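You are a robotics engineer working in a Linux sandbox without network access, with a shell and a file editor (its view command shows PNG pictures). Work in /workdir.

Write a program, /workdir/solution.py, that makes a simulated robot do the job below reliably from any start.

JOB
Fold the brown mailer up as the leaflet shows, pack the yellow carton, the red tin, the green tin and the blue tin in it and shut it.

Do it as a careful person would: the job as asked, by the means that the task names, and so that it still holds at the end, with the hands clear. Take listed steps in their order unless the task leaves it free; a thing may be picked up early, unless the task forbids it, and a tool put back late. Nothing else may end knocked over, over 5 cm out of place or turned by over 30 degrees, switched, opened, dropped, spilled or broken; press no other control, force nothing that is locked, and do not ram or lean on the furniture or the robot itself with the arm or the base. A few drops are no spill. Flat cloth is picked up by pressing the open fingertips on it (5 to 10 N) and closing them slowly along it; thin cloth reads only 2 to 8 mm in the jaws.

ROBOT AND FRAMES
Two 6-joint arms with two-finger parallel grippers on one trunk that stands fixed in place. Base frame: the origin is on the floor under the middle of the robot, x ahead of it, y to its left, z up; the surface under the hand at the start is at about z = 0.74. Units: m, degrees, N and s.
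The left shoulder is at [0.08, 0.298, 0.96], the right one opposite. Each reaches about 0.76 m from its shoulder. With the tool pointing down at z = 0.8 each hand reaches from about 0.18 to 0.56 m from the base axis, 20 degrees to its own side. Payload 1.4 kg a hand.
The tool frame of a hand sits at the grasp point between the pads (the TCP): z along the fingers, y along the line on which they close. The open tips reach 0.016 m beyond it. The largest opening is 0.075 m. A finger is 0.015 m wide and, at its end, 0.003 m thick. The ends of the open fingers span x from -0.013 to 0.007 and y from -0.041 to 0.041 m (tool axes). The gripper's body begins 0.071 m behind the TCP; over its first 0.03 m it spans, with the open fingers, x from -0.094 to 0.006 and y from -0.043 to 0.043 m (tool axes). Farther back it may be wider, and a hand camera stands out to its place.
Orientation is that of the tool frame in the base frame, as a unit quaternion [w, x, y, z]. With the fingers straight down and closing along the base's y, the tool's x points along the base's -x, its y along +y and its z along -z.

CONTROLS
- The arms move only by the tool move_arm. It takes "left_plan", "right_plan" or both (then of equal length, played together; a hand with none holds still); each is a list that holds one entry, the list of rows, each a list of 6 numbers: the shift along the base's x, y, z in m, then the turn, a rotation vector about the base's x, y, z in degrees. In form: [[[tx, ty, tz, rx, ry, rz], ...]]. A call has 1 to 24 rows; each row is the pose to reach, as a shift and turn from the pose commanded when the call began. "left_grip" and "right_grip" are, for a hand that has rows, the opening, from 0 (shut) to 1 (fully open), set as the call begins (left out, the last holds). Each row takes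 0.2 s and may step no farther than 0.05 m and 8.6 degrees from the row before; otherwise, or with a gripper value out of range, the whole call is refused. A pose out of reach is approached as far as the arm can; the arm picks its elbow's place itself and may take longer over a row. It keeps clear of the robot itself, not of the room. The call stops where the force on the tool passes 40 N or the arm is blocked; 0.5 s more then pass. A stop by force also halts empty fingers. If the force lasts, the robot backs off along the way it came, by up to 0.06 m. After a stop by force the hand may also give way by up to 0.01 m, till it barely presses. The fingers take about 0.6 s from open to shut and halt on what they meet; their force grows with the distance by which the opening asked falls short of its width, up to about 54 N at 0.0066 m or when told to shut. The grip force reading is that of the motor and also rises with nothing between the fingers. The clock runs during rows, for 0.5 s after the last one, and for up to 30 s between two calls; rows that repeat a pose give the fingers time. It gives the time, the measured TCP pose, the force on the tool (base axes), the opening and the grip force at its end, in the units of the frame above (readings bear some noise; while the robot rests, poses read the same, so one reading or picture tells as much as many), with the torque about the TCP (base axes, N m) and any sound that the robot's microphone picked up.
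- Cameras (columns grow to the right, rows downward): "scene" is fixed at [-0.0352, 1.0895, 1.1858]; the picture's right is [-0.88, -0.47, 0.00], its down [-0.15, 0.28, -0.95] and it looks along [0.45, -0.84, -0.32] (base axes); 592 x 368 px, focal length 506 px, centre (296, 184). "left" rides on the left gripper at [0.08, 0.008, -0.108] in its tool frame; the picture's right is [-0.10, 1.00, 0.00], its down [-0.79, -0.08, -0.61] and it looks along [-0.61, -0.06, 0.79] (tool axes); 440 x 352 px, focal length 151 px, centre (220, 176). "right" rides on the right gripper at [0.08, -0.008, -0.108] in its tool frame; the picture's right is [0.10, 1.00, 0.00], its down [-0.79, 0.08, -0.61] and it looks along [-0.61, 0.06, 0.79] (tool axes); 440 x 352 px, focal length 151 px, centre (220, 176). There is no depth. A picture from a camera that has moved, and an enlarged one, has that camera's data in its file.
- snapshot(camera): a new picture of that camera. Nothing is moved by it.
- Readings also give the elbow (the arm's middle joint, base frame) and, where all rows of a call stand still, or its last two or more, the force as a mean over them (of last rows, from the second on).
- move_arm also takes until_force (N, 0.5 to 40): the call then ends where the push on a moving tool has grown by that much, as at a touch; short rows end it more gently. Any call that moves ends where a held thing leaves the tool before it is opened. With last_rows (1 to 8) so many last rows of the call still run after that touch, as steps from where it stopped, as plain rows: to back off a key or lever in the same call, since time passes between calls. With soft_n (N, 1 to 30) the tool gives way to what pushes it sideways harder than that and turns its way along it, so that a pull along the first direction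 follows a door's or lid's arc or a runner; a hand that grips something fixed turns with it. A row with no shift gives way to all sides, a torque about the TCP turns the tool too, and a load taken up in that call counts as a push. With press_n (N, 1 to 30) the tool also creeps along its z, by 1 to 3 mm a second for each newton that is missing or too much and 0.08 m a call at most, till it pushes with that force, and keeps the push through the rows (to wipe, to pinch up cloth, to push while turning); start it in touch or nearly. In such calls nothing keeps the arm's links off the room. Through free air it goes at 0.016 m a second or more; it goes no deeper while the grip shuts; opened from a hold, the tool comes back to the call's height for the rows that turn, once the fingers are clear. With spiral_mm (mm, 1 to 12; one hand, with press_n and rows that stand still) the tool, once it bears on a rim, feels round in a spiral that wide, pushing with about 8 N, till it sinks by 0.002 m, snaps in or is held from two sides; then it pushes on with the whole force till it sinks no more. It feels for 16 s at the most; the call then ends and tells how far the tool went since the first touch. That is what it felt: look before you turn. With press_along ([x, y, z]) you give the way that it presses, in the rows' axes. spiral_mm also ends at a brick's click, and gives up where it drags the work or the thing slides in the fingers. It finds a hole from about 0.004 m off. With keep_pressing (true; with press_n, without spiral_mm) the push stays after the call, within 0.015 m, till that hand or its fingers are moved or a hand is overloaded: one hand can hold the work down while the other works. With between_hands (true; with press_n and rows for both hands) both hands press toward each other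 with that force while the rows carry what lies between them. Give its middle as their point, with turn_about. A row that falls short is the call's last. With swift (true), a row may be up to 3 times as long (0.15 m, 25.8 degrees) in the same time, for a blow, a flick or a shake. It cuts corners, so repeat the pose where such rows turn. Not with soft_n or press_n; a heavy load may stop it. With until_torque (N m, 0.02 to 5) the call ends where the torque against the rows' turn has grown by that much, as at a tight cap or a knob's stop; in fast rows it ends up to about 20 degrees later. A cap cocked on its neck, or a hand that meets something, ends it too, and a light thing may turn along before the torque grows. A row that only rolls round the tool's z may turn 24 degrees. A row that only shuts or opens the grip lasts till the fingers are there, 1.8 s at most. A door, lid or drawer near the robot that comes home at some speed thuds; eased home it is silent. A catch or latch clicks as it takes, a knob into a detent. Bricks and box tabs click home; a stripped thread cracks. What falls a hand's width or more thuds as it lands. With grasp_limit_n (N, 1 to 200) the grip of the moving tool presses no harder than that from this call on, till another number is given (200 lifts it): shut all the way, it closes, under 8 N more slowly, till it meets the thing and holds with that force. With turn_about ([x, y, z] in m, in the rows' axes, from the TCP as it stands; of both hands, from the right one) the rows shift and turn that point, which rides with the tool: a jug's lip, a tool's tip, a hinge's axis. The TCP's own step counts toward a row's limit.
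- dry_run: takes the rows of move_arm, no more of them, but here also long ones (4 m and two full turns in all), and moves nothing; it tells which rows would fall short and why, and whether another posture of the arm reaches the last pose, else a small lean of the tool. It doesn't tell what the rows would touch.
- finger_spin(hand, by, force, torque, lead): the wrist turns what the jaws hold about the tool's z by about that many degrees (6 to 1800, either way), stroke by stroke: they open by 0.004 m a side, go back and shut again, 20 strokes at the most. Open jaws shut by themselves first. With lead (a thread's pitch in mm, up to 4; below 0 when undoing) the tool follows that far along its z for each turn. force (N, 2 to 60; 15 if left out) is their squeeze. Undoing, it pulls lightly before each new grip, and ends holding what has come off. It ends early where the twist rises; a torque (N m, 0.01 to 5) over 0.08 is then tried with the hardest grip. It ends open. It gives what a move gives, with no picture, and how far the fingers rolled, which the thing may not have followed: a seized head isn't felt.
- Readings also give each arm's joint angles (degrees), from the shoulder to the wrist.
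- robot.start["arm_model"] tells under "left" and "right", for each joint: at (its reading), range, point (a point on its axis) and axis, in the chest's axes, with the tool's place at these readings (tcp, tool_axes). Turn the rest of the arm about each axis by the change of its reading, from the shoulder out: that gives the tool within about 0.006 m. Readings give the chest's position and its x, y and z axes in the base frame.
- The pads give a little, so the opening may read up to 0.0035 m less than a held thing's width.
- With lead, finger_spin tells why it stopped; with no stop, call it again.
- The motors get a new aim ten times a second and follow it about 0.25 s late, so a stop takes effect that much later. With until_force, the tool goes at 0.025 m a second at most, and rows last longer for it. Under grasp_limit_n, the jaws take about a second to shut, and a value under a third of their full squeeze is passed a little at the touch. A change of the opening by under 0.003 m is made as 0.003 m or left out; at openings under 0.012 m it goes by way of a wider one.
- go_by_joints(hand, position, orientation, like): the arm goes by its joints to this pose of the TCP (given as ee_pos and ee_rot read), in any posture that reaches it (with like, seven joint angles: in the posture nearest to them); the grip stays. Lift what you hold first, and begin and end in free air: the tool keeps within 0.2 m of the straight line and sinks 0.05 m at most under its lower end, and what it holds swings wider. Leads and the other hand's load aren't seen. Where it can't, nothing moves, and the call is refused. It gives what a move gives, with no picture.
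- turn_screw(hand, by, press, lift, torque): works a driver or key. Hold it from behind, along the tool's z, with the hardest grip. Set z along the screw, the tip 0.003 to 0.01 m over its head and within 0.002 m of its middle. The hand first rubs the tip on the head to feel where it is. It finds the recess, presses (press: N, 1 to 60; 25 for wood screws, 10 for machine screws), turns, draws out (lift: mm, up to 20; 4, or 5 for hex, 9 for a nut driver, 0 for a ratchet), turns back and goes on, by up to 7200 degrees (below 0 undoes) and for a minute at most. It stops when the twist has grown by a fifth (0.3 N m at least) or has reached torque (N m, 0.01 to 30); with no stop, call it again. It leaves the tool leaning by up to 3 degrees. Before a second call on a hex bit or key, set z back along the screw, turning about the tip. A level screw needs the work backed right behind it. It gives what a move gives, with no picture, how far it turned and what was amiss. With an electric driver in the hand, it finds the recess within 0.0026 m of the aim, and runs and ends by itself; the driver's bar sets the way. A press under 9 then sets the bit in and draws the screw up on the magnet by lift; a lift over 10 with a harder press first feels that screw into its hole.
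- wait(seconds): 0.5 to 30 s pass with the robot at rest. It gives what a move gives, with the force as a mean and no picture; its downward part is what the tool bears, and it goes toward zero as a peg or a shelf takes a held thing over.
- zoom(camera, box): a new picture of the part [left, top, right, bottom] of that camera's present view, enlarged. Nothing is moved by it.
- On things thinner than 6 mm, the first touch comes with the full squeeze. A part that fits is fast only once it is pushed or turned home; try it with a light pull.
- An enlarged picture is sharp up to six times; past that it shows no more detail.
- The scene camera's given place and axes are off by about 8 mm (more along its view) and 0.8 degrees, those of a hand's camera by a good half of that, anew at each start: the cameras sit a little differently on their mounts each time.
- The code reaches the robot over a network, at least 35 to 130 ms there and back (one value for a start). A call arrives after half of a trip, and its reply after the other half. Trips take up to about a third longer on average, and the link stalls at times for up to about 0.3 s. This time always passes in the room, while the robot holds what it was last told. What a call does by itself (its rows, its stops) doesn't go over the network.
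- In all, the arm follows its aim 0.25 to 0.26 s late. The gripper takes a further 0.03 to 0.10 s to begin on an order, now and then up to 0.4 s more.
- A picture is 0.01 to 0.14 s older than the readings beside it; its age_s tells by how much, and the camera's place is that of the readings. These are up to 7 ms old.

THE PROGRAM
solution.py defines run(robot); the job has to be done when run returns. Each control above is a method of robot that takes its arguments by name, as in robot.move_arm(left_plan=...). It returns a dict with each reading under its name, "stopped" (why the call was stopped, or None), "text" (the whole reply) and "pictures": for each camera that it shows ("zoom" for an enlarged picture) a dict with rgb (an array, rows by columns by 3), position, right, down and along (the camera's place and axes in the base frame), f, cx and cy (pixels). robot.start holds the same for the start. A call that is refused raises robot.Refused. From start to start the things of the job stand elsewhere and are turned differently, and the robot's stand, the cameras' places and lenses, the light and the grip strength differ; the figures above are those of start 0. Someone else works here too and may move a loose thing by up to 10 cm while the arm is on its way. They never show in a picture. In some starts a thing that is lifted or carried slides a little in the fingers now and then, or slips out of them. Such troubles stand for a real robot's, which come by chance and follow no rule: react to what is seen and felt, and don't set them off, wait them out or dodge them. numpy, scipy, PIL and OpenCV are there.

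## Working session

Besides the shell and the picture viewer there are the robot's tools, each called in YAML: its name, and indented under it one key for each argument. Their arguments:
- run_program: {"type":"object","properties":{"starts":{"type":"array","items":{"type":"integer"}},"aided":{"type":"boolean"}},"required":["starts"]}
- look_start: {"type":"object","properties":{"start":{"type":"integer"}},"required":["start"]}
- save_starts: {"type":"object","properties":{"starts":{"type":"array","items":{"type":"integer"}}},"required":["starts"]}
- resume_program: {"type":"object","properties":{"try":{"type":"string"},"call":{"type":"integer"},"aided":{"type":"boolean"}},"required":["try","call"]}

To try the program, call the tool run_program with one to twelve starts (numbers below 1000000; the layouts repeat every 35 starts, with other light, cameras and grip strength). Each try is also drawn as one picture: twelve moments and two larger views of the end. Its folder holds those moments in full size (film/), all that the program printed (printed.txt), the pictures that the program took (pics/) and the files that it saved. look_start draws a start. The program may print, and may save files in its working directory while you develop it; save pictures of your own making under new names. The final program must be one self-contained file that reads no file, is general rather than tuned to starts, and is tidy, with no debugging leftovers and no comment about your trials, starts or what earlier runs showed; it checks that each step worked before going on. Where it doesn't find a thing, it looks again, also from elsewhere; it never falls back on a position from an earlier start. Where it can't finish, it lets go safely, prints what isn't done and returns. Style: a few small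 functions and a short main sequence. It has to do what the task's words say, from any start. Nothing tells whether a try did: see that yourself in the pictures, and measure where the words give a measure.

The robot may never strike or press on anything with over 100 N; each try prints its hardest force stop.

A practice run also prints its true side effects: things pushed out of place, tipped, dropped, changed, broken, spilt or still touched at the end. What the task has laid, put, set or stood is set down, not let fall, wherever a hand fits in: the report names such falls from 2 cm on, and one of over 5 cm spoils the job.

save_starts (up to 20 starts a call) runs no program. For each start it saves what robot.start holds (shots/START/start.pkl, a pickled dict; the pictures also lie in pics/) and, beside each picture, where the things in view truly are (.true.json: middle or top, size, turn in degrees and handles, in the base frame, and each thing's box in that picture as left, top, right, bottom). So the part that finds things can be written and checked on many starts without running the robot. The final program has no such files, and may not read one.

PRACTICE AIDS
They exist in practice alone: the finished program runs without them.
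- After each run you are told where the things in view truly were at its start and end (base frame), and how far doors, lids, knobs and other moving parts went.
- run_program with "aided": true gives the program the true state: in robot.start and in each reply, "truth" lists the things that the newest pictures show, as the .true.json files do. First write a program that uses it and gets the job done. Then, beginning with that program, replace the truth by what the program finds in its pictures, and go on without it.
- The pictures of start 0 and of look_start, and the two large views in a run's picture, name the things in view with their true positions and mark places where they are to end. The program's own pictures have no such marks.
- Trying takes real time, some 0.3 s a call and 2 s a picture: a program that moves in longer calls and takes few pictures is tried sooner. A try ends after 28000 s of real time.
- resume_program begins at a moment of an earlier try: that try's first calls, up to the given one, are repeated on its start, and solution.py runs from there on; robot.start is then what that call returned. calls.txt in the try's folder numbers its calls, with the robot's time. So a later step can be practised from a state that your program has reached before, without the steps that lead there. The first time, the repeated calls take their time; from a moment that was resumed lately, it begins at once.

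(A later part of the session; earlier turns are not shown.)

```bash
cd /workdir && wc -l src/*.py && cat src/80_folding.py
```

```text
   180 src/10_geometry.py
   123 src/20_mailer.py
   269 src/30_vision.py
   124 src/40_arm.py
   225 src/50_cell.py
   138 src/60_calibrate.py
   265 src/70_strokes.py
   213 src/75_goods.py
   249 src/80_folding.py
    67 src/85_closing.py
   134 src/86_steps.py
   151 src/88_main.py
  2138 total


# ---------------------------------------------------------------- the strokes that fold the walls

def pry_ways(cell, arm, name, width, alongs, best):
    """Ways to pinch a flat panel between its edge and the card behind its crease, and to roll it up."""
    mailer, strokes = cell.mailer.folded({name: 0}), []
    out, axis = mailer.way(name, PANELS[name].out), mailer.way(name, PANELS[name].axis)
    for roll in (50, 42, 36, 30):
        rolls, ways = np.linspace(-1.5, roll, 5), []
        for along, lean, sign, cost in choices(alongs, near(0, 8, 5, 2), {1: 0, -1: 0}):
            point = mailer.point(name, along, width - 0.069, CARD / 2)
            start = touch(rot(out, lean) @ axes(-Z, np.cross(sign * out, -Z)), point, Z, TIP - sign * 0.0355 * Y)
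            if cell.borne(point + FULL_GAP * out):
                ways.append((cost + abs(best - roll) / 2, [turn_about(point, axis, a) @ start for a in rolls]))
        shapes = [mailer.folded({name: max(a, 0) * 1.1}) for a in rolls]
        strokes += rank(cell, arm, ways, shapes, FULL_GAP, list(PANELS), depth=0.02)
    return strokes


def pry_up(cell, stroke, force):
    """Give a flat panel a lasting bend, so that a finger fits under it."""
    approach(cell, stroke, Z)
    arm, roll = stroke.arm, offset(*stroke.tools[[0, -1]])[3:]
    out = unit(np.cross(Z, roll))
    inward = -np.sign(stroke.tools[0][:3, 1] @ out) * Y
    press_down(cell, arm, stroke.tools[0], force)
    start, arm.lead, arm.push_at = arm.tool, np.zeros(6), TIP + 0.02 * inward
    cell.follow(arm, [start], rest=1)
    cell.follow(arm, [start], grip=0.05, rest=5, grasp_limit_n=0.65 * force)
    start, gap, arm.push = arm.tool, arm.gap, -24 * Z
    pivot = apply(start, TIP + gap / 2 * inward)
    for share in (0.25, 0.5, 0.75, 1, 0.5):
        R, arm.push_at = rot(roll, share * np.linalg.norm(roll)) @ start[:3, :3], TIP + arm.gap / 2 * inward
        cell.follow(arm, [pose(pivot + (gap - arm.gap) / 2 * out - R @ arm.push_at, R)], pace=0.006)
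    arm.slacken()
    cell.follow(arm, [arm.aim, moved(arm.aim, 0.002 * Z)], grip=FULL_GAP, rest=2, grasp_limit_n=200)
    let_go(cell, arm, -0.04 * arm.tool[:3, 2])


def lay_on(shape, name, turn, along, out):
    """The pose in which the shut fingers touch a panel's outer face, with their tips as near as may be to this point."""
    normal = -shape.way(name, Z)
    tool = touch(shape.place[:3, :3] @ turn, shape.point(name, along, out, -CARD / 2), normal)
    balls = hand_balls(0)[:2 * len(FINGER)]
    local = apply(inv(shape.frames[name]) @ tool, balls[:, :3])
    return moved(tool, normal * (local[:, 2] + balls[:, 3])[PANELS[name].beyond(local) < 0.001].max(initial=0))


def skim(mailer, turn, u, v):
    """The pose with the fingertips just clear of the table at this place."""
    return touch(mailer.place[:3, :3] @ turn, apply(mailer.place, [u, v, 0.003]), Z)


def front_wall_ways(cell, arm):
    """Ways to slip the shut fingers under the front wall's edge, and to carry it up and over."""
    mailer, rest = cell.mailer, cell.mailer.angles['front']
    bends = [rest, rest, *np.linspace(rest + 10, 130, 7), 143, 154]
    shapes = [mailer.folded({'front': bend}) for bend in bends]
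    edge = apply(inv(mailer.place), mailer.point('front', 0, 0.0646))[0]
    ways = []
    for along, lean, turned, spin, cost in choices(near(arm.side * 0.045, 0.03, 1, 1), near(52, 6, 2, 2.5), near(0, 12, 3, 1.5),
                                                   {0: 0, 180: 0}):
        turns = [leaning(np.interp(bend, (60, 138), (lean, 35)), 180 + turned, spin) for bend in bends]
        path = [lay_on(shape, 'front', turn, along, 0.0646 - min(bend / 2000, 0.018)) for shape, turn, bend in zip(shapes, turns, bends)]
        entry = ([skim(mailer, turns[0], edge + u, along) for u in (-0.008, min(rest / 2500, 0.012))] if rest < 45
                 else [moved(path[0], mailer.way('front', -air * Z)) for air in (0.012, 0.004)])
        ways.append((cost, entry + path[2:]))
    return rank(cell, arm, ways, shapes, touched=['front'], depth=0.075, count=3)


def lid_lift_ways(cell, arm):
    """Ways to slip the shut fingers under a wing from the side, up to its root, and to lift the lid by it."""
    mailer, side = cell.mailer, arm.side
    shapes = [mailer.folded({'back': bend, 'lid': 0.15 * bend}) for bend in (0, 0, 0, 15, 35, 60, 88)]
    ways = []
    for lean, turned, cost in choices(near(55, 5, 1, 2), near(0, 12, 2, 1.5)):
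        turn = leaning(lean, side * (90 + turned), 90 - 90 * side)
        entry = [skim(mailer, turn, 0.195, side * v) for v in (0.156, 0.12, 0.088)]
        ways.append((cost, entry + [moved(entry[2], shape.point('lid', 0, 0.0664) - shapes[0].point('lid', 0, 0.0664))
                                    for shape in shapes[3:]]))
    return rank(cell, arm, ways, shapes, touched=['lid', 'back'], ignored=[arm.name + ' wing'], count=3)


def back_wall_ways(cell, arm):
    """Ways to bring the shut fingers behind the half-raised lid from the side, and to fold the back wall far over."""
    mailer, side, rest = cell.mailer, arm.side, cell.mailer.angles['back']
    bends = [rest, rest, *np.linspace(rest + 8, 154, 8)]
    shapes = [mailer.folded({'back': bend, 'lid': 4 if bend > rest else min(mailer.angles['lid'], 0)}) for bend in bends]
    ways = []
    for lean, toward, spin, cost in choices(near(52, 6, 1, 0), near(65, 15, 3, 0), near(0, 30, 6, 0)):
        path = [lay_on(shape, 'lid', leaning(np.interp(bend, (90, 154), (lean, 28)), side * toward, spin), side * 0.073, 0.018)
                for shape, bend in zip(shapes, bends)]
        aside = [moved(path[0], mailer.way('lid', [0, side * v, -0.008])) for v in (0.05, 0)]
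        ways.append((cost, aside + path[2:]))
    return rank(cell, arm, ways, shapes, touched=['lid', 'back', arm.name + ' wing'], count=3, depth=0.04)


def ear_ways(cell, arm, end, far):
    """Ways to push an ear round its crease with the shut fingertips, low down and from the side."""
    mailer, name, sign = cell.mailer, f'{arm.name} {end} ear', -1 if end == 'front' else 1
    rest = mailer.angles[name]
    bends = [rest - 11, rest, *np.linspace(rest + 20, far, int((far - rest) / 26) + 1)]
    shapes, steps = [mailer.folded({name: bend}) for bend in bends], []
    for shape, bend in zip(shapes, bends):
        best, ways = np.interp(bend, (0, 140), (58, 105)), []
        for lean, toward, spin, cost in choices(near(46, 8, 2, 0.7), near(best, 13, 2, 0.7), near(0, 20, 9, 0)):
            tool = lay_on(shape, name, leaning(lean, arm.side * (90 - sign * (90 - toward)), spin), -sign * 0.019, 0.04)
            air = -apply(inv(shape.frames[name]) @ tool, TIP)[2]
            ways.append((cost + (500 if bend < 50 else 150) * max(air - 0.008, 0), tool))
        steps.append(ways)
    return chain(cell, arm, steps, shapes[1:2] + shapes[1:], touched=[name], depth=0.06)


def upright_ways(cell, arm):
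    return EarPress().ways(cell, arm, [cell.mailer])


def draw_upright(cell, hold):
    EarPress().take(cell, hold)
    cell.robot.wait(seconds=20)
    EarPress().leave(cell, hold.arm)


def sweep(cell, stroke, free, back, most=0.5, way=None, lag=0.03, seconds=9):
    """Play a stroke whose first poses meet no load, stay at its end while the crease sets, and go some poses back."""
    approach(cell, stroke, way)
    arm, tools = stroke.arm, stroke.tools
    cell.follow(arm, tools[:free], pace=0.006)
    cell.shove(arm, [*tools[free:], tools[-1]], most, lag)
    cell.robot.wait(seconds=seconds)
    arm.slacken()
    cell.follow(arm, tools[::-1][1:back + 1])
    let_go(cell, arm, -0.06 * arm.tool[:3, 2])


def flap_ways(cell, arm, name, points, far, rest):
    """Ways to pinch a wing or the tuck at one of these points of the blank, to turn it to the far angles, and back to rest."""
    mailer = cell.mailer
    shapes = [mailer] + [mailer.folded({hinge: np.interp(step, (0, 4, 6), (mailer.angles[hinge], far[hinge], rest[hinge])) for hinge in far})
                         for step in range(7)]
    ways = []
    for (u, v), slant, sign, cost in choices(points, near(45, 15, 4, 0.5), {1: 0, -1: 0}):
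        z = rot(Z, slant * arm.side) @ -X
        R = axes(z, np.cross(sign * Z, z))
        grip = pose([u, v * arm.side, CARD / 2] - R @ TIP, R)
        ways.append((cost, [mailer.frames[name] @ grip @ pose(-0.037 * Z)] + [shape.frames[name] @ grip for shape in shapes[1:]]))
    return rank(cell, arm, ways, shapes, [0.03, 0.03] + [0.003] * 6, ignored=[name], count=4)


def turn_flap(cell, stroke):
    approach(cell, stroke)
    arm, tools = stroke.arm, stroke.tools
    cell.follow(arm, tools[1:2], rest=1)
    cell.follow(arm, tools[1:2], grip=0, rest=4, grasp_limit_n=40)
    cell.shove(arm, tools[2:6], 0.5)
    cell.robot.wait(seconds=8)
    cell.shove(arm, tools[6:], 0.5)
    let_go(cell, arm, -0.05 * arm.tool[:3, 2], 0.03)


# Raising a side, step by step: the angles of its outer, top and inner creases, how far from the inner crease the
# fingertips touch, the hand's lean, and its push (N).
RAISE = [(5, 1, 30, 0.05, 54, 0), (20, 3, 36, 0.044, 54, 0), (40, 4, 36, 0.034, 50, 0), (62, 5, 34, 0.02, 42, 0),
         (80, 5, 33, 0.009, 35, 0), (90, 8, 36, 0.009, 30, 4), (90, 25, 38, 0.009, 26, 10), (90, 50, 40, 0.009, 20, 14),
         (90, 75, 42, 0.009, 14, 14), (90, 90, 45, 0.009, 10, 12)]
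# Rolling it over with the jaws astride: the same, but with the air at the outer fingertip in place of a push.
ROLL = [(68, 62, 28, 0.044, 36, 0.014), (80, 60, 27, 0.044, 36, 0.001), (90, 60, 27, 0.044, 30, 0), (90, 72, 34, 0.044, 25, 0),
        (90, 80, 42, 0.044, 21, 0), (90, 85, 52, 0.048, 16, 0), (90, 87, 63, 0.053, 10, 0), (90, 87, 74, 0.058, 2, 0),
        (90, 90, 90, 0.058, 0, 0)]


def side_angles(side, outer, top, inner):
    return {side + ' outer': outer, side + ' top': top, side + ' inner': inner}


def side_shape(mailer, side, outer, top, inner):
    ears = {f'{side} {end} ear': max(mailer.angles[f'{side} {end} ear'], outer) for end in ('front', 'back')}
    return mailer.folded(side_angles(side, outer, top, inner) | ears | {'back': 90})


def rank_side(cell, arm, ways, shapes, gaps=0):
    return rank(cell, arm, ways, shapes, gaps, [arm.name + ' inner'], depth=0.075, count=3,
                ignored=[f'{arm.name} {part}' for part in ('outer', 'top', 'front ear', 'back ear')])


def side_raise_ways(cell, arm):
    """Ways to slip the shut fingers under an inner wall, to raise the side, and to bend its narrow top over the ears."""
    mailer, name = cell.mailer, arm.name + ' inner'
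    shapes = [side_shape(mailer, arm.name, *step[:3]) for step in RAISE]
    edge, ways = max(abs(apply(inv(mailer.place), mailer.point(name, 0, 0.0633))[1]), 0.23), []
    for along, pitch, cost in side_choices():
        turns = [side_turn(arm, step[4], pitch * (1 - step[4] / 54)) for step in RAISE]
        ways.append((cost, [skim(mailer, turns[0], along, arm.side * (edge + v)) for v in (0.008, -0.012)]
                     + [lay_on(shape, name, turn, along, step[3]) for shape, turn, step in zip(shapes, turns, RAISE)]))
    return rank_side(cell, arm, ways, [mailer, mailer.folded({'back': 90})] + shapes)


def raise_side(cell, stroke):
    approach(cell, stroke, Z)
    arm, tools = stroke.arm, stroke.tools
    cell.follow(arm, tools[1:2], pace=0.006)
    for tool, shape, (*_, force) in zip(tools[2:], stroke.shapes[2:], RAISE):
        arm.push = force * shape.way(arm.name + ' inner', Z)
        cell.shove(arm, [tool], 0.6, rest=1)
    cell.robot.wait(seconds=5)
    arm.slacken()
    out = cell.mailer.way('base', arm.side * Y)
    cell.follow(arm, [moved(arm.aim, rise * Z + way * out) for rise, way in ((0, 0), (0.012, 0.01), (0.02, 0.04), (0.04, 0.06))])


def side_roll_ways(cell, arm):
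    """Ways to roll a raised side's inner wall down with one finger while the other bears on the outer wall, and to squeeze."""
    mailer, inner, outer = cell.mailer, arm.name + ' inner', arm.name + ' outer'
    shapes = [mailer] + [side_shape(mailer, arm.name, *step[:3]) for step in ROLL]
    ways = []
    for along, pitch, cost in side_choices():
        path, gaps = [], []
        for shape, (*_, radius, lean, air) in zip(shapes, [(0.044, 38, 0.05), *ROLL]):
            R = mailer.place[:3, :3] @ side_turn(arm, lean, pitch)
            point, outward = shape.point(inner, along, radius, -CARD / 2), -shape.way(outer, Z)
            gap = (shape.point(outer, 0, 0, -CARD / 2 - air) - point) @ outward / abs(R[:, 1] @ outward)
            gaps.append(min(gap, FULL_GAP))
            path.append(pose(point - R @ (TIP - arm.side * gaps[-1] / 2 * Y), R))
        ways.append((cost, [moved(path[0], -0.008 * mailer.way(inner, Z))] + path[1:]))
    return rank_side(cell, arm, ways, shapes, gaps)


def roll_side(cell, stroke):
    """Roll the side over and squeeze it, and then press on its ridge to send the tabs home."""
    approach(cell, stroke)
    arm, tools = stroke.arm, stroke.tools
    for tool, gap in zip(tools[1:-1], stroke.gaps[1:]):
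        cell.shove(arm, [tool], 0.4, grip=gap, grasp_limit_n=15)
    for lean in (0, 9, -2, 7, -2, 7):  # rocking lets the tabs ride over the floor
        if arm.gap > 0.013:
            R = tools[-1][:3, :3] @ rot(X, arm.side * lean)
            foot = apply(tools[-1], TIP + arm.side * stroke.gaps[-1] / 2 * Y)
            cell.follow(arm, [pose(foot - R @ (TIP + arm.side * (arm.gap / 2 - 0.002) * Y), R)], pace=0.004, grip=0, rest=3, grasp_limit_n=20)
    cell.follow(arm, tools[-1:], grip=0, rest=5, grasp_limit_n=35)
    flat = 0.006 < arm.gap < 0.0115
    let_go(cell, arm, 0.08 * Z, 0.03)
    if flat:
        along = apply(inv(stroke.place) @ tools[-1], TIP)[0]
        ridge = touch(tools[-1][:3, :3], apply(stroke.place, [along, arm.side * 0.098, 0.068]), Z)
        cell.follow(arm, [moved(ridge, 0.015 * Z)], grip=0, rest=4)
        cell.settle(arm)
        press_down(cell, arm, ridge, 24)
        let_go(cell, arm, 0.04 * Z)
```

```bash
cd /workdir && cat src/70_strokes.py src/86_steps.py
```

```text
# ---------------------------------------------------------------- planning strokes

def touch(R, point, normal, tip=TIP):
    """Tool poses that lay the fingertips on a surface at this point; the normal points to the fingers' side."""
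    return pose(point + (np.abs(normal @ R) @ TIP_HALF)[..., None] * normal - R @ tip, R)


def choices(*families):
    """Every mix of some families of values, with its cost; a family maps values to costs."""
    for mix in itertools.product(*[family.items() for family in families]):
        yield *[value for value, _ in mix], sum(cost for _, cost in mix)


def near(best, step, count, cost):
    """A family of values round the best one, which cost more with each step."""
    return {best + i * step: abs(i) * cost for i in range(-count, count + 1)}


class Stroke:
    """A way of one tool, with the shape that the mailer has at each of its poses."""

    def __init__(self, arm, tools, shapes, gaps, score):
        self.arm, self.tools, self.shapes, self.gaps, self.score = arm, tools, shapes, gaps, score
        self.place = shapes[0].place

    def balls(self):
        balls = [coarse(self.arm.balls(q, gap)) for q, gap in zip(self.arm.joints_for(self.tools), self.gaps)]
        return [np.concatenate(part) for part in zip(*balls)]

    def follow(self, mailer):
        """Go along with a small shift of the mailer."""
        if not within(self.place, mailer.place, 0.01, 4):
            raise Failed('the mailer keeps moving')
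        self.tools, self.place = mailer.place @ inv(self.place) @ self.tools, mailer.place


def rank(cell, arm, ways, shapes, gap=0, touched=(), ignored=(), beside=None, count=1, depth=0.03):
    """The best of these ways (pairs of cost and poses): within reach, with room all round, and cheap.

    The last `depth` of the fingers may meet the touched panels. beside holds balls to keep clear of.
    """
    if not ways:
        return []
    cost, tools = (np.array(column) for column in zip(*ways))
    joints, gap = arm.joints_for(tools), np.broadcast_to(gap, len(shapes))
    reach = joint_room(joints).min(1) - np.maximum(np.abs(np.diff(joints, axis=1)).max((1, 2), initial=0) - 90, 0)
    cost = cost + np.maximum(15 - reach, 0) * 0.5 + cell.random.uniform(0, cell.variety, len(cost))
    order, strokes = [i for i in np.argsort(cost, kind='stable') if reach[i] > 3], []
    others = [name for name in PANELS if name not in touched and name not in ignored]
    for first in range(0, len(order), 40):
        keep = np.array(order[first:first + 40])
        if len(strokes) >= count and strokes[count - 1].score > 12 - cost[keep[0]]:
            break
        room = np.full(len(keep), 0.012)
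        for step in np.argsort(np.arange(len(shapes)) % 3, kind='stable'):
            centres, radii = balls = arm.balls(joints[keep, step], gap[step])
            back = np.r_[np.tile(TIP[2] - FINGER[:, 2], 2), np.ones(len(radii) - 2 * len(FINGER))]
            gaps = [cell.fixed_gaps(balls), (centres[..., 2] - TABLE - radii)[:, back > 0.03].min(1) * 2,
                    (shapes[step].clearance(centres[:, back > depth], touched) - radii[back > depth]).min(1),
                    (shapes[step].clearance(centres, others) - radii).min(1)]
            if beside is not None:
                gaps.append((ball_gaps(coarse(balls), beside) - 0.014) / 2)
            room = np.min([room] + gaps, 0)
            keep, room = keep[room > 0], room[room > 0]
            if not len(keep):
                break
        strokes += [Stroke(arm, tools[i], shapes, gap, left * 1000 - cost[i]) for i, left in zip(keep, room)]
        strokes.sort(key=lambda stroke: -stroke.score)
    return strokes[:count]


def chain(cell, arm, steps, shapes, **rules):
    """The best ways that take one of the poses of each step (pairs of cost and pose), with little change from step to step."""
    chains, totals, last = [[]], np.zeros(1), None
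    for ways, shape in zip(steps, shapes):
        options = rank(cell, arm, [(cost, [tool]) for cost, tool in ways], [shape], count=len(ways), **rules)
        if not options:
            return []
        joints, scores = arm.joints_for(np.array([option.tools[0] for option in options])), [option.score for option in options]
        change = np.abs(joints[:, None] - (joints[:, None] if last is None else last)).max(-1)
        table = totals + np.array(scores)[:, None] - change / 5 - 1000 * (change > 28)
        chains, totals, last = [chains[i] + [option] for i, option in zip(table.argmax(1), options)], table.max(1), joints
    return [Stroke(arm, np.array([step.tools[0] for step in chains[i]]), shapes, chains[i][0].gaps.repeat(len(shapes)),
                   min(step.score for step in chains[i])) for i in np.argsort(-totals)[:3] if totals[i] > -500]


def flat_panels(shapes):
    return [name for name in PANELS if all(shape.frames[name][2, 2] > 0.995 for shape in shapes)]


def side_turn(arm, lean, pitch):
    """The hand leaning to its own side of the mailer, and pitched toward the robot, with the jaws across the side wall."""
    return rot(Y, -pitch) @ leaning(lean, arm.side * 90, 90 - 90 * arm.side)


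def side_choices():
    return choices(near(0, 0.0125, 2, 1.5), {0: 0, 7: 1, 14: 2, 21: 3.5, 28: 5})


# ---------------------------------------------------------------- holding and sliding the mailer

def approach(cell, stroke, way=None):
    """Come to just short of a stroke's first pose, along the fingers or this way, and see that the mailer is still there."""
    arm, way = stroke.arm, -stroke.tools[0][:3, 2] if way is None else way
    stops = moved(stroke.tools[0], np.array([[0.012], [0.02], [0.03]]) * way)
    joints = arm.joints_for(stops)
    free = (joint_room(joints) > 0) & (cell.fixed_gaps(arm.balls(joints)) > 0)
    cell.travel(arm, stops[free[1:].sum()], stroke.gaps[0])
    if not cell.other(arm).push.any() and not cell.look():
        raise Failed('the mailer is not where it was')
    stroke.follow(cell.mailer)
    cell.follow(arm, [moved(stroke.tools[0], 0.008 * way)], rest=1)
    cell.settle(arm)


def press_down(cell, arm, tool, force):
    """From just above, press the fingertips down at this pose. Returns how much higher they rest."""
    arm.push = -2 * Z
    cell.follow(arm, [moved(tool, -0.001 * Z)], pace=0.004, rest=1)
    arm.push = -7 * Z
    cell.follow(arm, [tool], rest=1)
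    higher = arm.tip[2] - apply(tool, TIP)[2]
    for share in (0.6, 1):
        arm.push = -max(share * force, 7) * Z
        cell.follow(arm, [moved(tool, higher * Z)], rest=1)
    return higher


def let_go(cell, arm, way, gap=None):
    """Stop pushing, open to this gap, and draw the hand away."""
    arm.slacken()
    if gap is not None:
        cell.follow(arm, [arm.aim], grip=gap, rest=3, grasp_limit_n=200)
    cell.follow(arm, [arm.aim, moved(arm.aim, way)], pace=0.015)


def withdraw(cell, arm):
    let_go(cell, arm, -0.05 * arm.tool[:3, 2], min(arm.gap + 0.02, FULL_GAP) if arm.gap > 0.001 else None)


class Press:
    """A hold with the open fingertips on the flat card, at some mix of these places; the first ones are the best."""

    def __init__(self, us, vs):
        self.spots = {(u, v): 100 * (abs(u - us[0]) + abs(v - vs[0])) for u in us for v in vs}

    def ways(self, cell, arm, shapes, beside):
        turns, flat = list(choices(near(0, 15, 12, 0), near(0, 12, 3, 1.5))), flat_panels(shapes)
        R, costs = np.array([rot(Z, spin) @ rot(Y, pitch) @ DOWN for spin, pitch, _ in turns]), np.array([cost for *_, cost in turns])
        place, back, holds = shapes[0].place, pose(-np.r_[np.zeros(len(shapes)), 0.04, 0.08][:, None] * Z), []
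        for gap in (FULL_GAP, 0.045):
            ways = []
            for (u, v), extra in self.spots.items():
                tips = [u, v, 0] + np.array([1, -1])[:, None, None] * R[:, :, 1] * (gap / 2 + 0.002)
                borne = np.any([(PANELS[name].beyond(tips) < -0.005).all(0) for name in flat], 0) & cell.borne(apply(place, tips)).all(0)
                ways += [(cost + extra + 70 * (FULL_GAP - gap), place @ tool @ back)
                         for cost, tool in zip(costs[borne], touch(R[borne], np.array([u, v, CARD]), Z))]
            holds += rank(cell, arm, ways, shapes + shapes[:1] * 2, gap, flat, beside=beside, depth=0.02)
        return holds

    def take(self, cell, hold):
        approach(cell, hold, Z)
        press_down(cell, hold.arm, hold.tools[0], 23)

    def leave(self, cell, arm):
        let_go(cell, arm, -0.08 * arm.tool[:3, 2])


class Pinch:
    """A hold with a finished side wall, or else the front wall, between the jaws."""

    def ways(self, cell, arm, shapes, beside=None):
        grips = [(cost, side_turn(arm, 0, pitch), (along, arm.side * 0.0998, 0.014)) for along, pitch, cost in side_choices()]
        grips += [(cost + 5, rot(X, -arm.side * tilt) @ rot(Z, spin) @ DOWN, (-0.0645, arm.side * along, 0.028 + abs(tilt) / 5000))
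                  for along, tilt, spin, cost in choices(near(0.035, 0.015, 2, 0.5), near(10, 10, 4, 0.5), {90: 0, -90: 0})]
        shapes = shapes[:1] + shapes + shapes[-1:]
        places = np.array([shape.frames['back'] for shape in shapes]) @ inv(Mailer(np.eye(4), {'back': 90}).frames['back'])
        places = moved(places, np.r_[0.061, [0] * (len(shapes) - 2), 0.061][:, None] * Z)
        return rank(cell, arm, [(cost, places @ touch(R, np.array(point), Z)) for cost, R, point in grips], shapes, 0.026,
                    ignored=[arm.name + ' back ear'], beside=beside)

    def take(self, cell, hold):
        approach(cell, hold, Z)
        arm, astride = hold.arm, hold.tools[1:2]
        cell.follow(arm, astride, rest=1)
        cell.settle(arm)
        cell.follow(arm, astride, grip=0, rest=4, grasp_limit_n=50)
        arm.push = -12 * Z
        cell.follow(arm, hold.tools[2:3], pace=0.003, rest=1)
        cell.mailer = cell.mailer.folded({'back': 90})
        cell.look()

    def leave(self, cell, arm):
        let_go(cell, arm, 0.075 * Z, 0.03)


class EarPress:
    """A hold with an open fingertip on top of each ear of a side: closing them draws both end walls upright."""

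    def ways(self, cell, arm, shapes, beside=None):
        mailer, ears = shapes[0], [f'{arm.name} {end} ear' for end in ('front', 'back')]
        tops = apply(inv(mailer.place), [mailer.point(name, sign * 0.029, 0.034) for name, sign in zip(ears, (-1, 1))])
        spot, rises = [tops[:, 0].mean() / 2, tops[:, 1].mean(), tops[:, 2].max()], np.r_[np.zeros(len(shapes)), 0.04][:, None] * Z
        ways = [(cost, moved(mailer.place @ touch(rot(Z, spin) @ rot(Y, pitch) @ rot(X, roll) @ DOWN, np.array(spot), Z), rises))
                for spin, pitch, roll, cost in choices({90: 0, -90: 0}, near(0, 7, 3, 1.5), near(0, 3, 1, 3))]
        return rank(cell, arm, ways, shapes + shapes[:1], FULL_GAP, ears, beside=beside, depth=0.02)

    def take(self, cell, hold):
        approach(cell, hold, Z)
        arm = hold.arm
        press_down(cell, arm, hold.tools[0], 12)
        for gap, force in ((0.058, 16), (0.042, 20)):
            arm.push = -force * Z
            cell.follow(arm, [moved(arm.aim, -0.002 * Z)], grip=gap, rest=5, grasp_limit_n=8)

    def leave(self, cell, arm):
        let_go(cell, arm, 0.04 * Z)
        cell.follow(arm, [arm.aim], grip=FULL_GAP, grasp_limit_n=200)


def drag_ways(cell, shapes):
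    """A way for each hand to draw the blank through these shapes with its fingertips on a side panel."""
    strokes = []
    for arm in cell.arms.values():
        ways = [(cost, [shape.place @ touch(leaning(lean, toward, spin), np.array([u, v * arm.side, CARD]), Z) for shape in shapes])
                for u, v, lean, toward, spin, cost in choices(near(0, 0.04, 1, 2), near(0.135, 0.06, 1, 2), {0: 0, 15: 3},
                                                              near(0, 90, 2, 0), near(0, 30, 5, 0))]
        ways = [(cost, tools) for cost, tools in ways if cell.borne(np.array(tools)[:, :3, 3]).all()]
        strokes += rank(cell, arm, ways, shapes, touched=flat_panels(shapes), beside=strokes[0].balls() if strokes else None, depth=0.02)
    return strokes * (len(strokes) == 2)


def drag(cell, strokes):
    cell.park(strokes[1].arm)
    for stroke in strokes:
        cell.travel(stroke.arm, moved(stroke.tools[0], 0.03 * Z), 0)
    for stroke in strokes:
        approach(cell, stroke, Z)
        stroke.tools = moved(stroke.tools, press_down(cell, stroke.arm, stroke.tools[0], 9) * Z)
    for stroke in strokes:
        way = unit(apply(stroke.tools[-1], TIP) - apply(stroke.tools[-3], TIP))
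        stroke.arm.push, stroke.tools[-1] = -9 * Z + 3 * way, moved(stroke.tools[-1], 0.004 * way)
    for steps in ([1, 2], [3, 4], [5, 6], [6]):
        cell.follow_both({stroke.arm: stroke.tools[steps] for stroke in strokes})
        for stroke in strokes:
            cell.make_up(stroke.arm, [1, 1, 0, 1, 1, 1])
    for arm in cell.arms.values():
        arm.slacken()
    cell.follow_both({arm: [arm.aim, moved(arm.aim, 0.05 * Z)] for arm in cell.arms.values()}, pace=0.015)


def pull_ways(cell, shapes):
    """The best way for a hand to draw the box through these shapes by a wall."""
    return sorted([way for arm in cell.arms.values() for way in Pinch().ways(cell, arm, shapes[:1] + shapes)], key=lambda way: way.score)[-1:]


def pull(cell, strokes):
    hold, = strokes
    cell.park(cell.other(hold.arm))
    Pinch().take(cell, hold)
    hold.arm.push = -3 * Z
    cell.follow(hold.arm, hold.tools[3:-1], rest=1)
    Pinch().leave(cell, hold.arm)


# ---------------------------------------------------------------- the steps of the leaflet

class Fold:
    """One step: the hands and strokes that can do it, the other hand's hold, and the crease angles that it leaves.

    It has worked where the first of these creases stands within the span. A step that serves another is due whenever that one is.
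    """

    def __init__(self, what, hands, ways, play, hold, leaves, span, serves=None):
        self.what, self.hands, self.ways, self.play, self.hold = what, hands, ways, play, hold
        self.leaves, self.span, self.serves = leaves, span, serves

    def angle(self, mailer):
        return mailer.angles[next(iter(self.leaves))]

    def stands(self, cell):
        return self.span[0] <= self.angle(cell.mailer) <= self.span[1]

    def due(self, cell):
        return self.serves.due(cell) if self.serves else not self.stands(cell)

    def plan(self, cell):
        """The best stroke with its hold, and their score; None where there is no way."""
        strokes, plans = [stroke for name in self.hands for stroke in self.ways(cell, cell.arms[name])], []
        for stroke in sorted(strokes, key=lambda stroke: -stroke.score):
            if self.hold is None:
                return stroke.score, stroke, None
            if not plans or stroke.score + 6 > max(plan[0] for plan in plans):
                plans += [(stroke.score + hold.score, stroke, hold)
                          for hold in self.hold.ways(cell, cell.other(stroke.arm), stroke.shapes, stroke.balls())]
        return max(plans, key=lambda plan: plan[0], default=None)

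    def do(self, cell, stroke, hold):
        """Play the stroke, clear the hands away, and look at what came of it. Tells whether it has worked."""
        busy, played = (hold or stroke).arm, False
        cell.park(cell.other(busy))
        try:
            if hold:
                self.hold.take(cell, hold)
                busy = stroke.arm
            self.play(cell, stroke)
            played = True
        except Failed:
            withdraw(cell, busy)
        if hold and busy is stroke.arm:
            self.hold.leave(cell, hold.arm)
        was, leaves = cell.mailer.angles, {name: a for name, a in self.leaves.items() if name not in cell.locked}
        spans = {name: (was[name] - 12, was[name] + 40) for name in HINGES if name in cell.loose and 'wing' in name}
        spans |= {name: (min(a, was[name]) - 12, max(a, was[name]) + 12) for name, a in leaves.items()}
        cell.mailer = cell.mailer.folded(leaves if played else {})
        cell.inspect(spans)
        return played and self.stands(cell)


class Pry(Fold):
    """A step that only has to get a panel's edge off the table, by whichever crease."""

    def __init__(self, name, width, alongs, roll, force, rest):
        super().__init__('pry up the ' + name, SIDE, partial(pry_ways, name=name, width=width, alongs=alongs, best=roll),
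                         partial(pry_up, force=force), None, {name: rest}, (10, 360))

    def angle(self, mailer):
        return sum(mailer.angles[name] for name in lineage(*self.leaves))


class Raise(Fold):
    """A step that has to leave a side half up, and its upper part bent over."""

    def __init__(self, side):
        super().__init__(f'raise the {side} side', [side], side_raise_ways, raise_side,
                         Press((0, -0.02, 0.02), SIDE[side] * np.array([-0.03, -0.06, 0])), side_angles(side, 50, 50, 24), (35, 100))

    def angle(self, mailer):
        outer, top, inner = (mailer.angles[name] for name in self.leaves)
        return min(outer, top + inner - 10)


class Latch(Fold):
    """A step that rolls a side over till its tabs are heard to click, which fixes its ears and the end walls too."""

    def __init__(self, side, hold):
        leaves = dict.fromkeys([side + part for part in (' outer', ' top', ' inner', ' front ear', ' back ear')] + ['front', 'back'], 90)
        super().__init__(f'roll over the {side} side', [side], side_roll_ways, roll_side, hold, leaves, (80, 100))

    def due(self, cell):
        return not cell.locked.issuperset(self.leaves)

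    def do(self, cell, stroke, hold):
        if not super().do(cell, stroke, hold) or cell.clicks < 2:
            return False
        cell.mailer, cell.clicks = cell.mailer.folded(self.leaves), 0
        cell.locked |= set(self.leaves)
        cell.loose -= cell.locked
        return True


def ear(side, end, far=155, serves=None):
    """An ear has to stand square: farther out it would jam the side wall as that comes up."""
    return Fold(f'turn in the {side} {end} ear', [side], partial(ear_ways, end=end, far=far), partial(sweep, free=2, back=4, lag=0.01),
                Press((0, -0.02, 0.02), SIDE[side] * np.array([0, -0.03, -0.06])), {f'{side} {end} ear': 90, end: 84}, (62, 120), serves)


def wing(side):
    return Fold(f'fold the {side} wing', [side], wing_ways, fold_wing, Pinch(), {side + ' wing': 93}, (84, 112))


END_WALLS = [
    Pry('right wing', 0.0568, near(0.017, 0.012, 1, 2), 42, 23, 17),
    Pry('front', 0.0646, {-0.05: 0, 0.05: 0, -0.075: 2, 0.075: 2}, 50, 27, 26),
    Fold('fold up the front wall', SIDE, front_wall_ways, partial(sweep, free=2, back=5, most=1.3, way=Z, seconds=25),
         Press((0.04, 0.055), (0, -0.04, 0.04)), {'front': 87, 'left front ear': -20, 'right front ear': -20}, (77, 105)),
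    Fold('lift the lid', ['right'], lid_lift_ways, partial(sweep, free=3, back=2, way=Z),
         Press((0, -0.015), (0.03, 0.06, 0)), {'back': 50, 'lid': 4, 'right wing': 25}, (36, 105)),
    Fold('fold up the back wall', ['right'], back_wall_ways, partial(sweep, free=2, back=5, most=1.3, seconds=25),
         Press((0, 0.02, -0.02), (0.19, 0.205)), {'back': 88, 'right wing': 20, 'left wing': 0, 'left back ear': -17, 'right back ear': -17}, (77, 105)),
    Fold('straighten the right wing', ['right'],
         partial(flap_ways, name='right wing', points={(0.205, 0.127): 0}, far={'right wing': -24}, rest={'right wing': -2}), turn_flap,
         Press((0, -0.02, 0.02), (0.06, 0.03, 0.15)), {'right wing': -2}, (-20, 8))]
RAISING = {side: Raise(side) for side in SIDE}
SIDE_WALLS = [
    *[Pry(side + ' inner', 0.0643, {0: 0, -0.008: 1}, 42, 24, 18) for side in SIDE],
    *[ear(side, end) for side in SIDE for end in ('back', 'front')],
    Fold('draw the end walls upright', ['right'], upright_ways, draw_upright, None, {'front': 88, 'back': 88}, (80, 105), RAISING['left']),
    RAISING['left'], Latch('left', RAISING['left'].hold),
    *[ear('right', end, 148, RAISING['right']) for end in ('back', 'front')],
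    RAISING['right'], Latch('right', Pinch())]
FLAPS = [
    wing('left'), wing('right'),
    Fold('fold the tuck', SIDE, partial(flap_ways, name='tuck', points={(0.278, 0.06): 0, (0.278, 0.04): 1, (0.278, 0.02): 2},
                                        far={'tuck': 105, 'lid': -40}, rest={'tuck': 62, 'lid': 8}), turn_flap,
         Pinch(), {'tuck': 62, 'lid': -3}, (48, 95))]
LID = [Fold('shut the lid', SIDE, shut_ways, shut_lid, None, {'lid': 90, 'tuck': 90}, (84, 100))]
```

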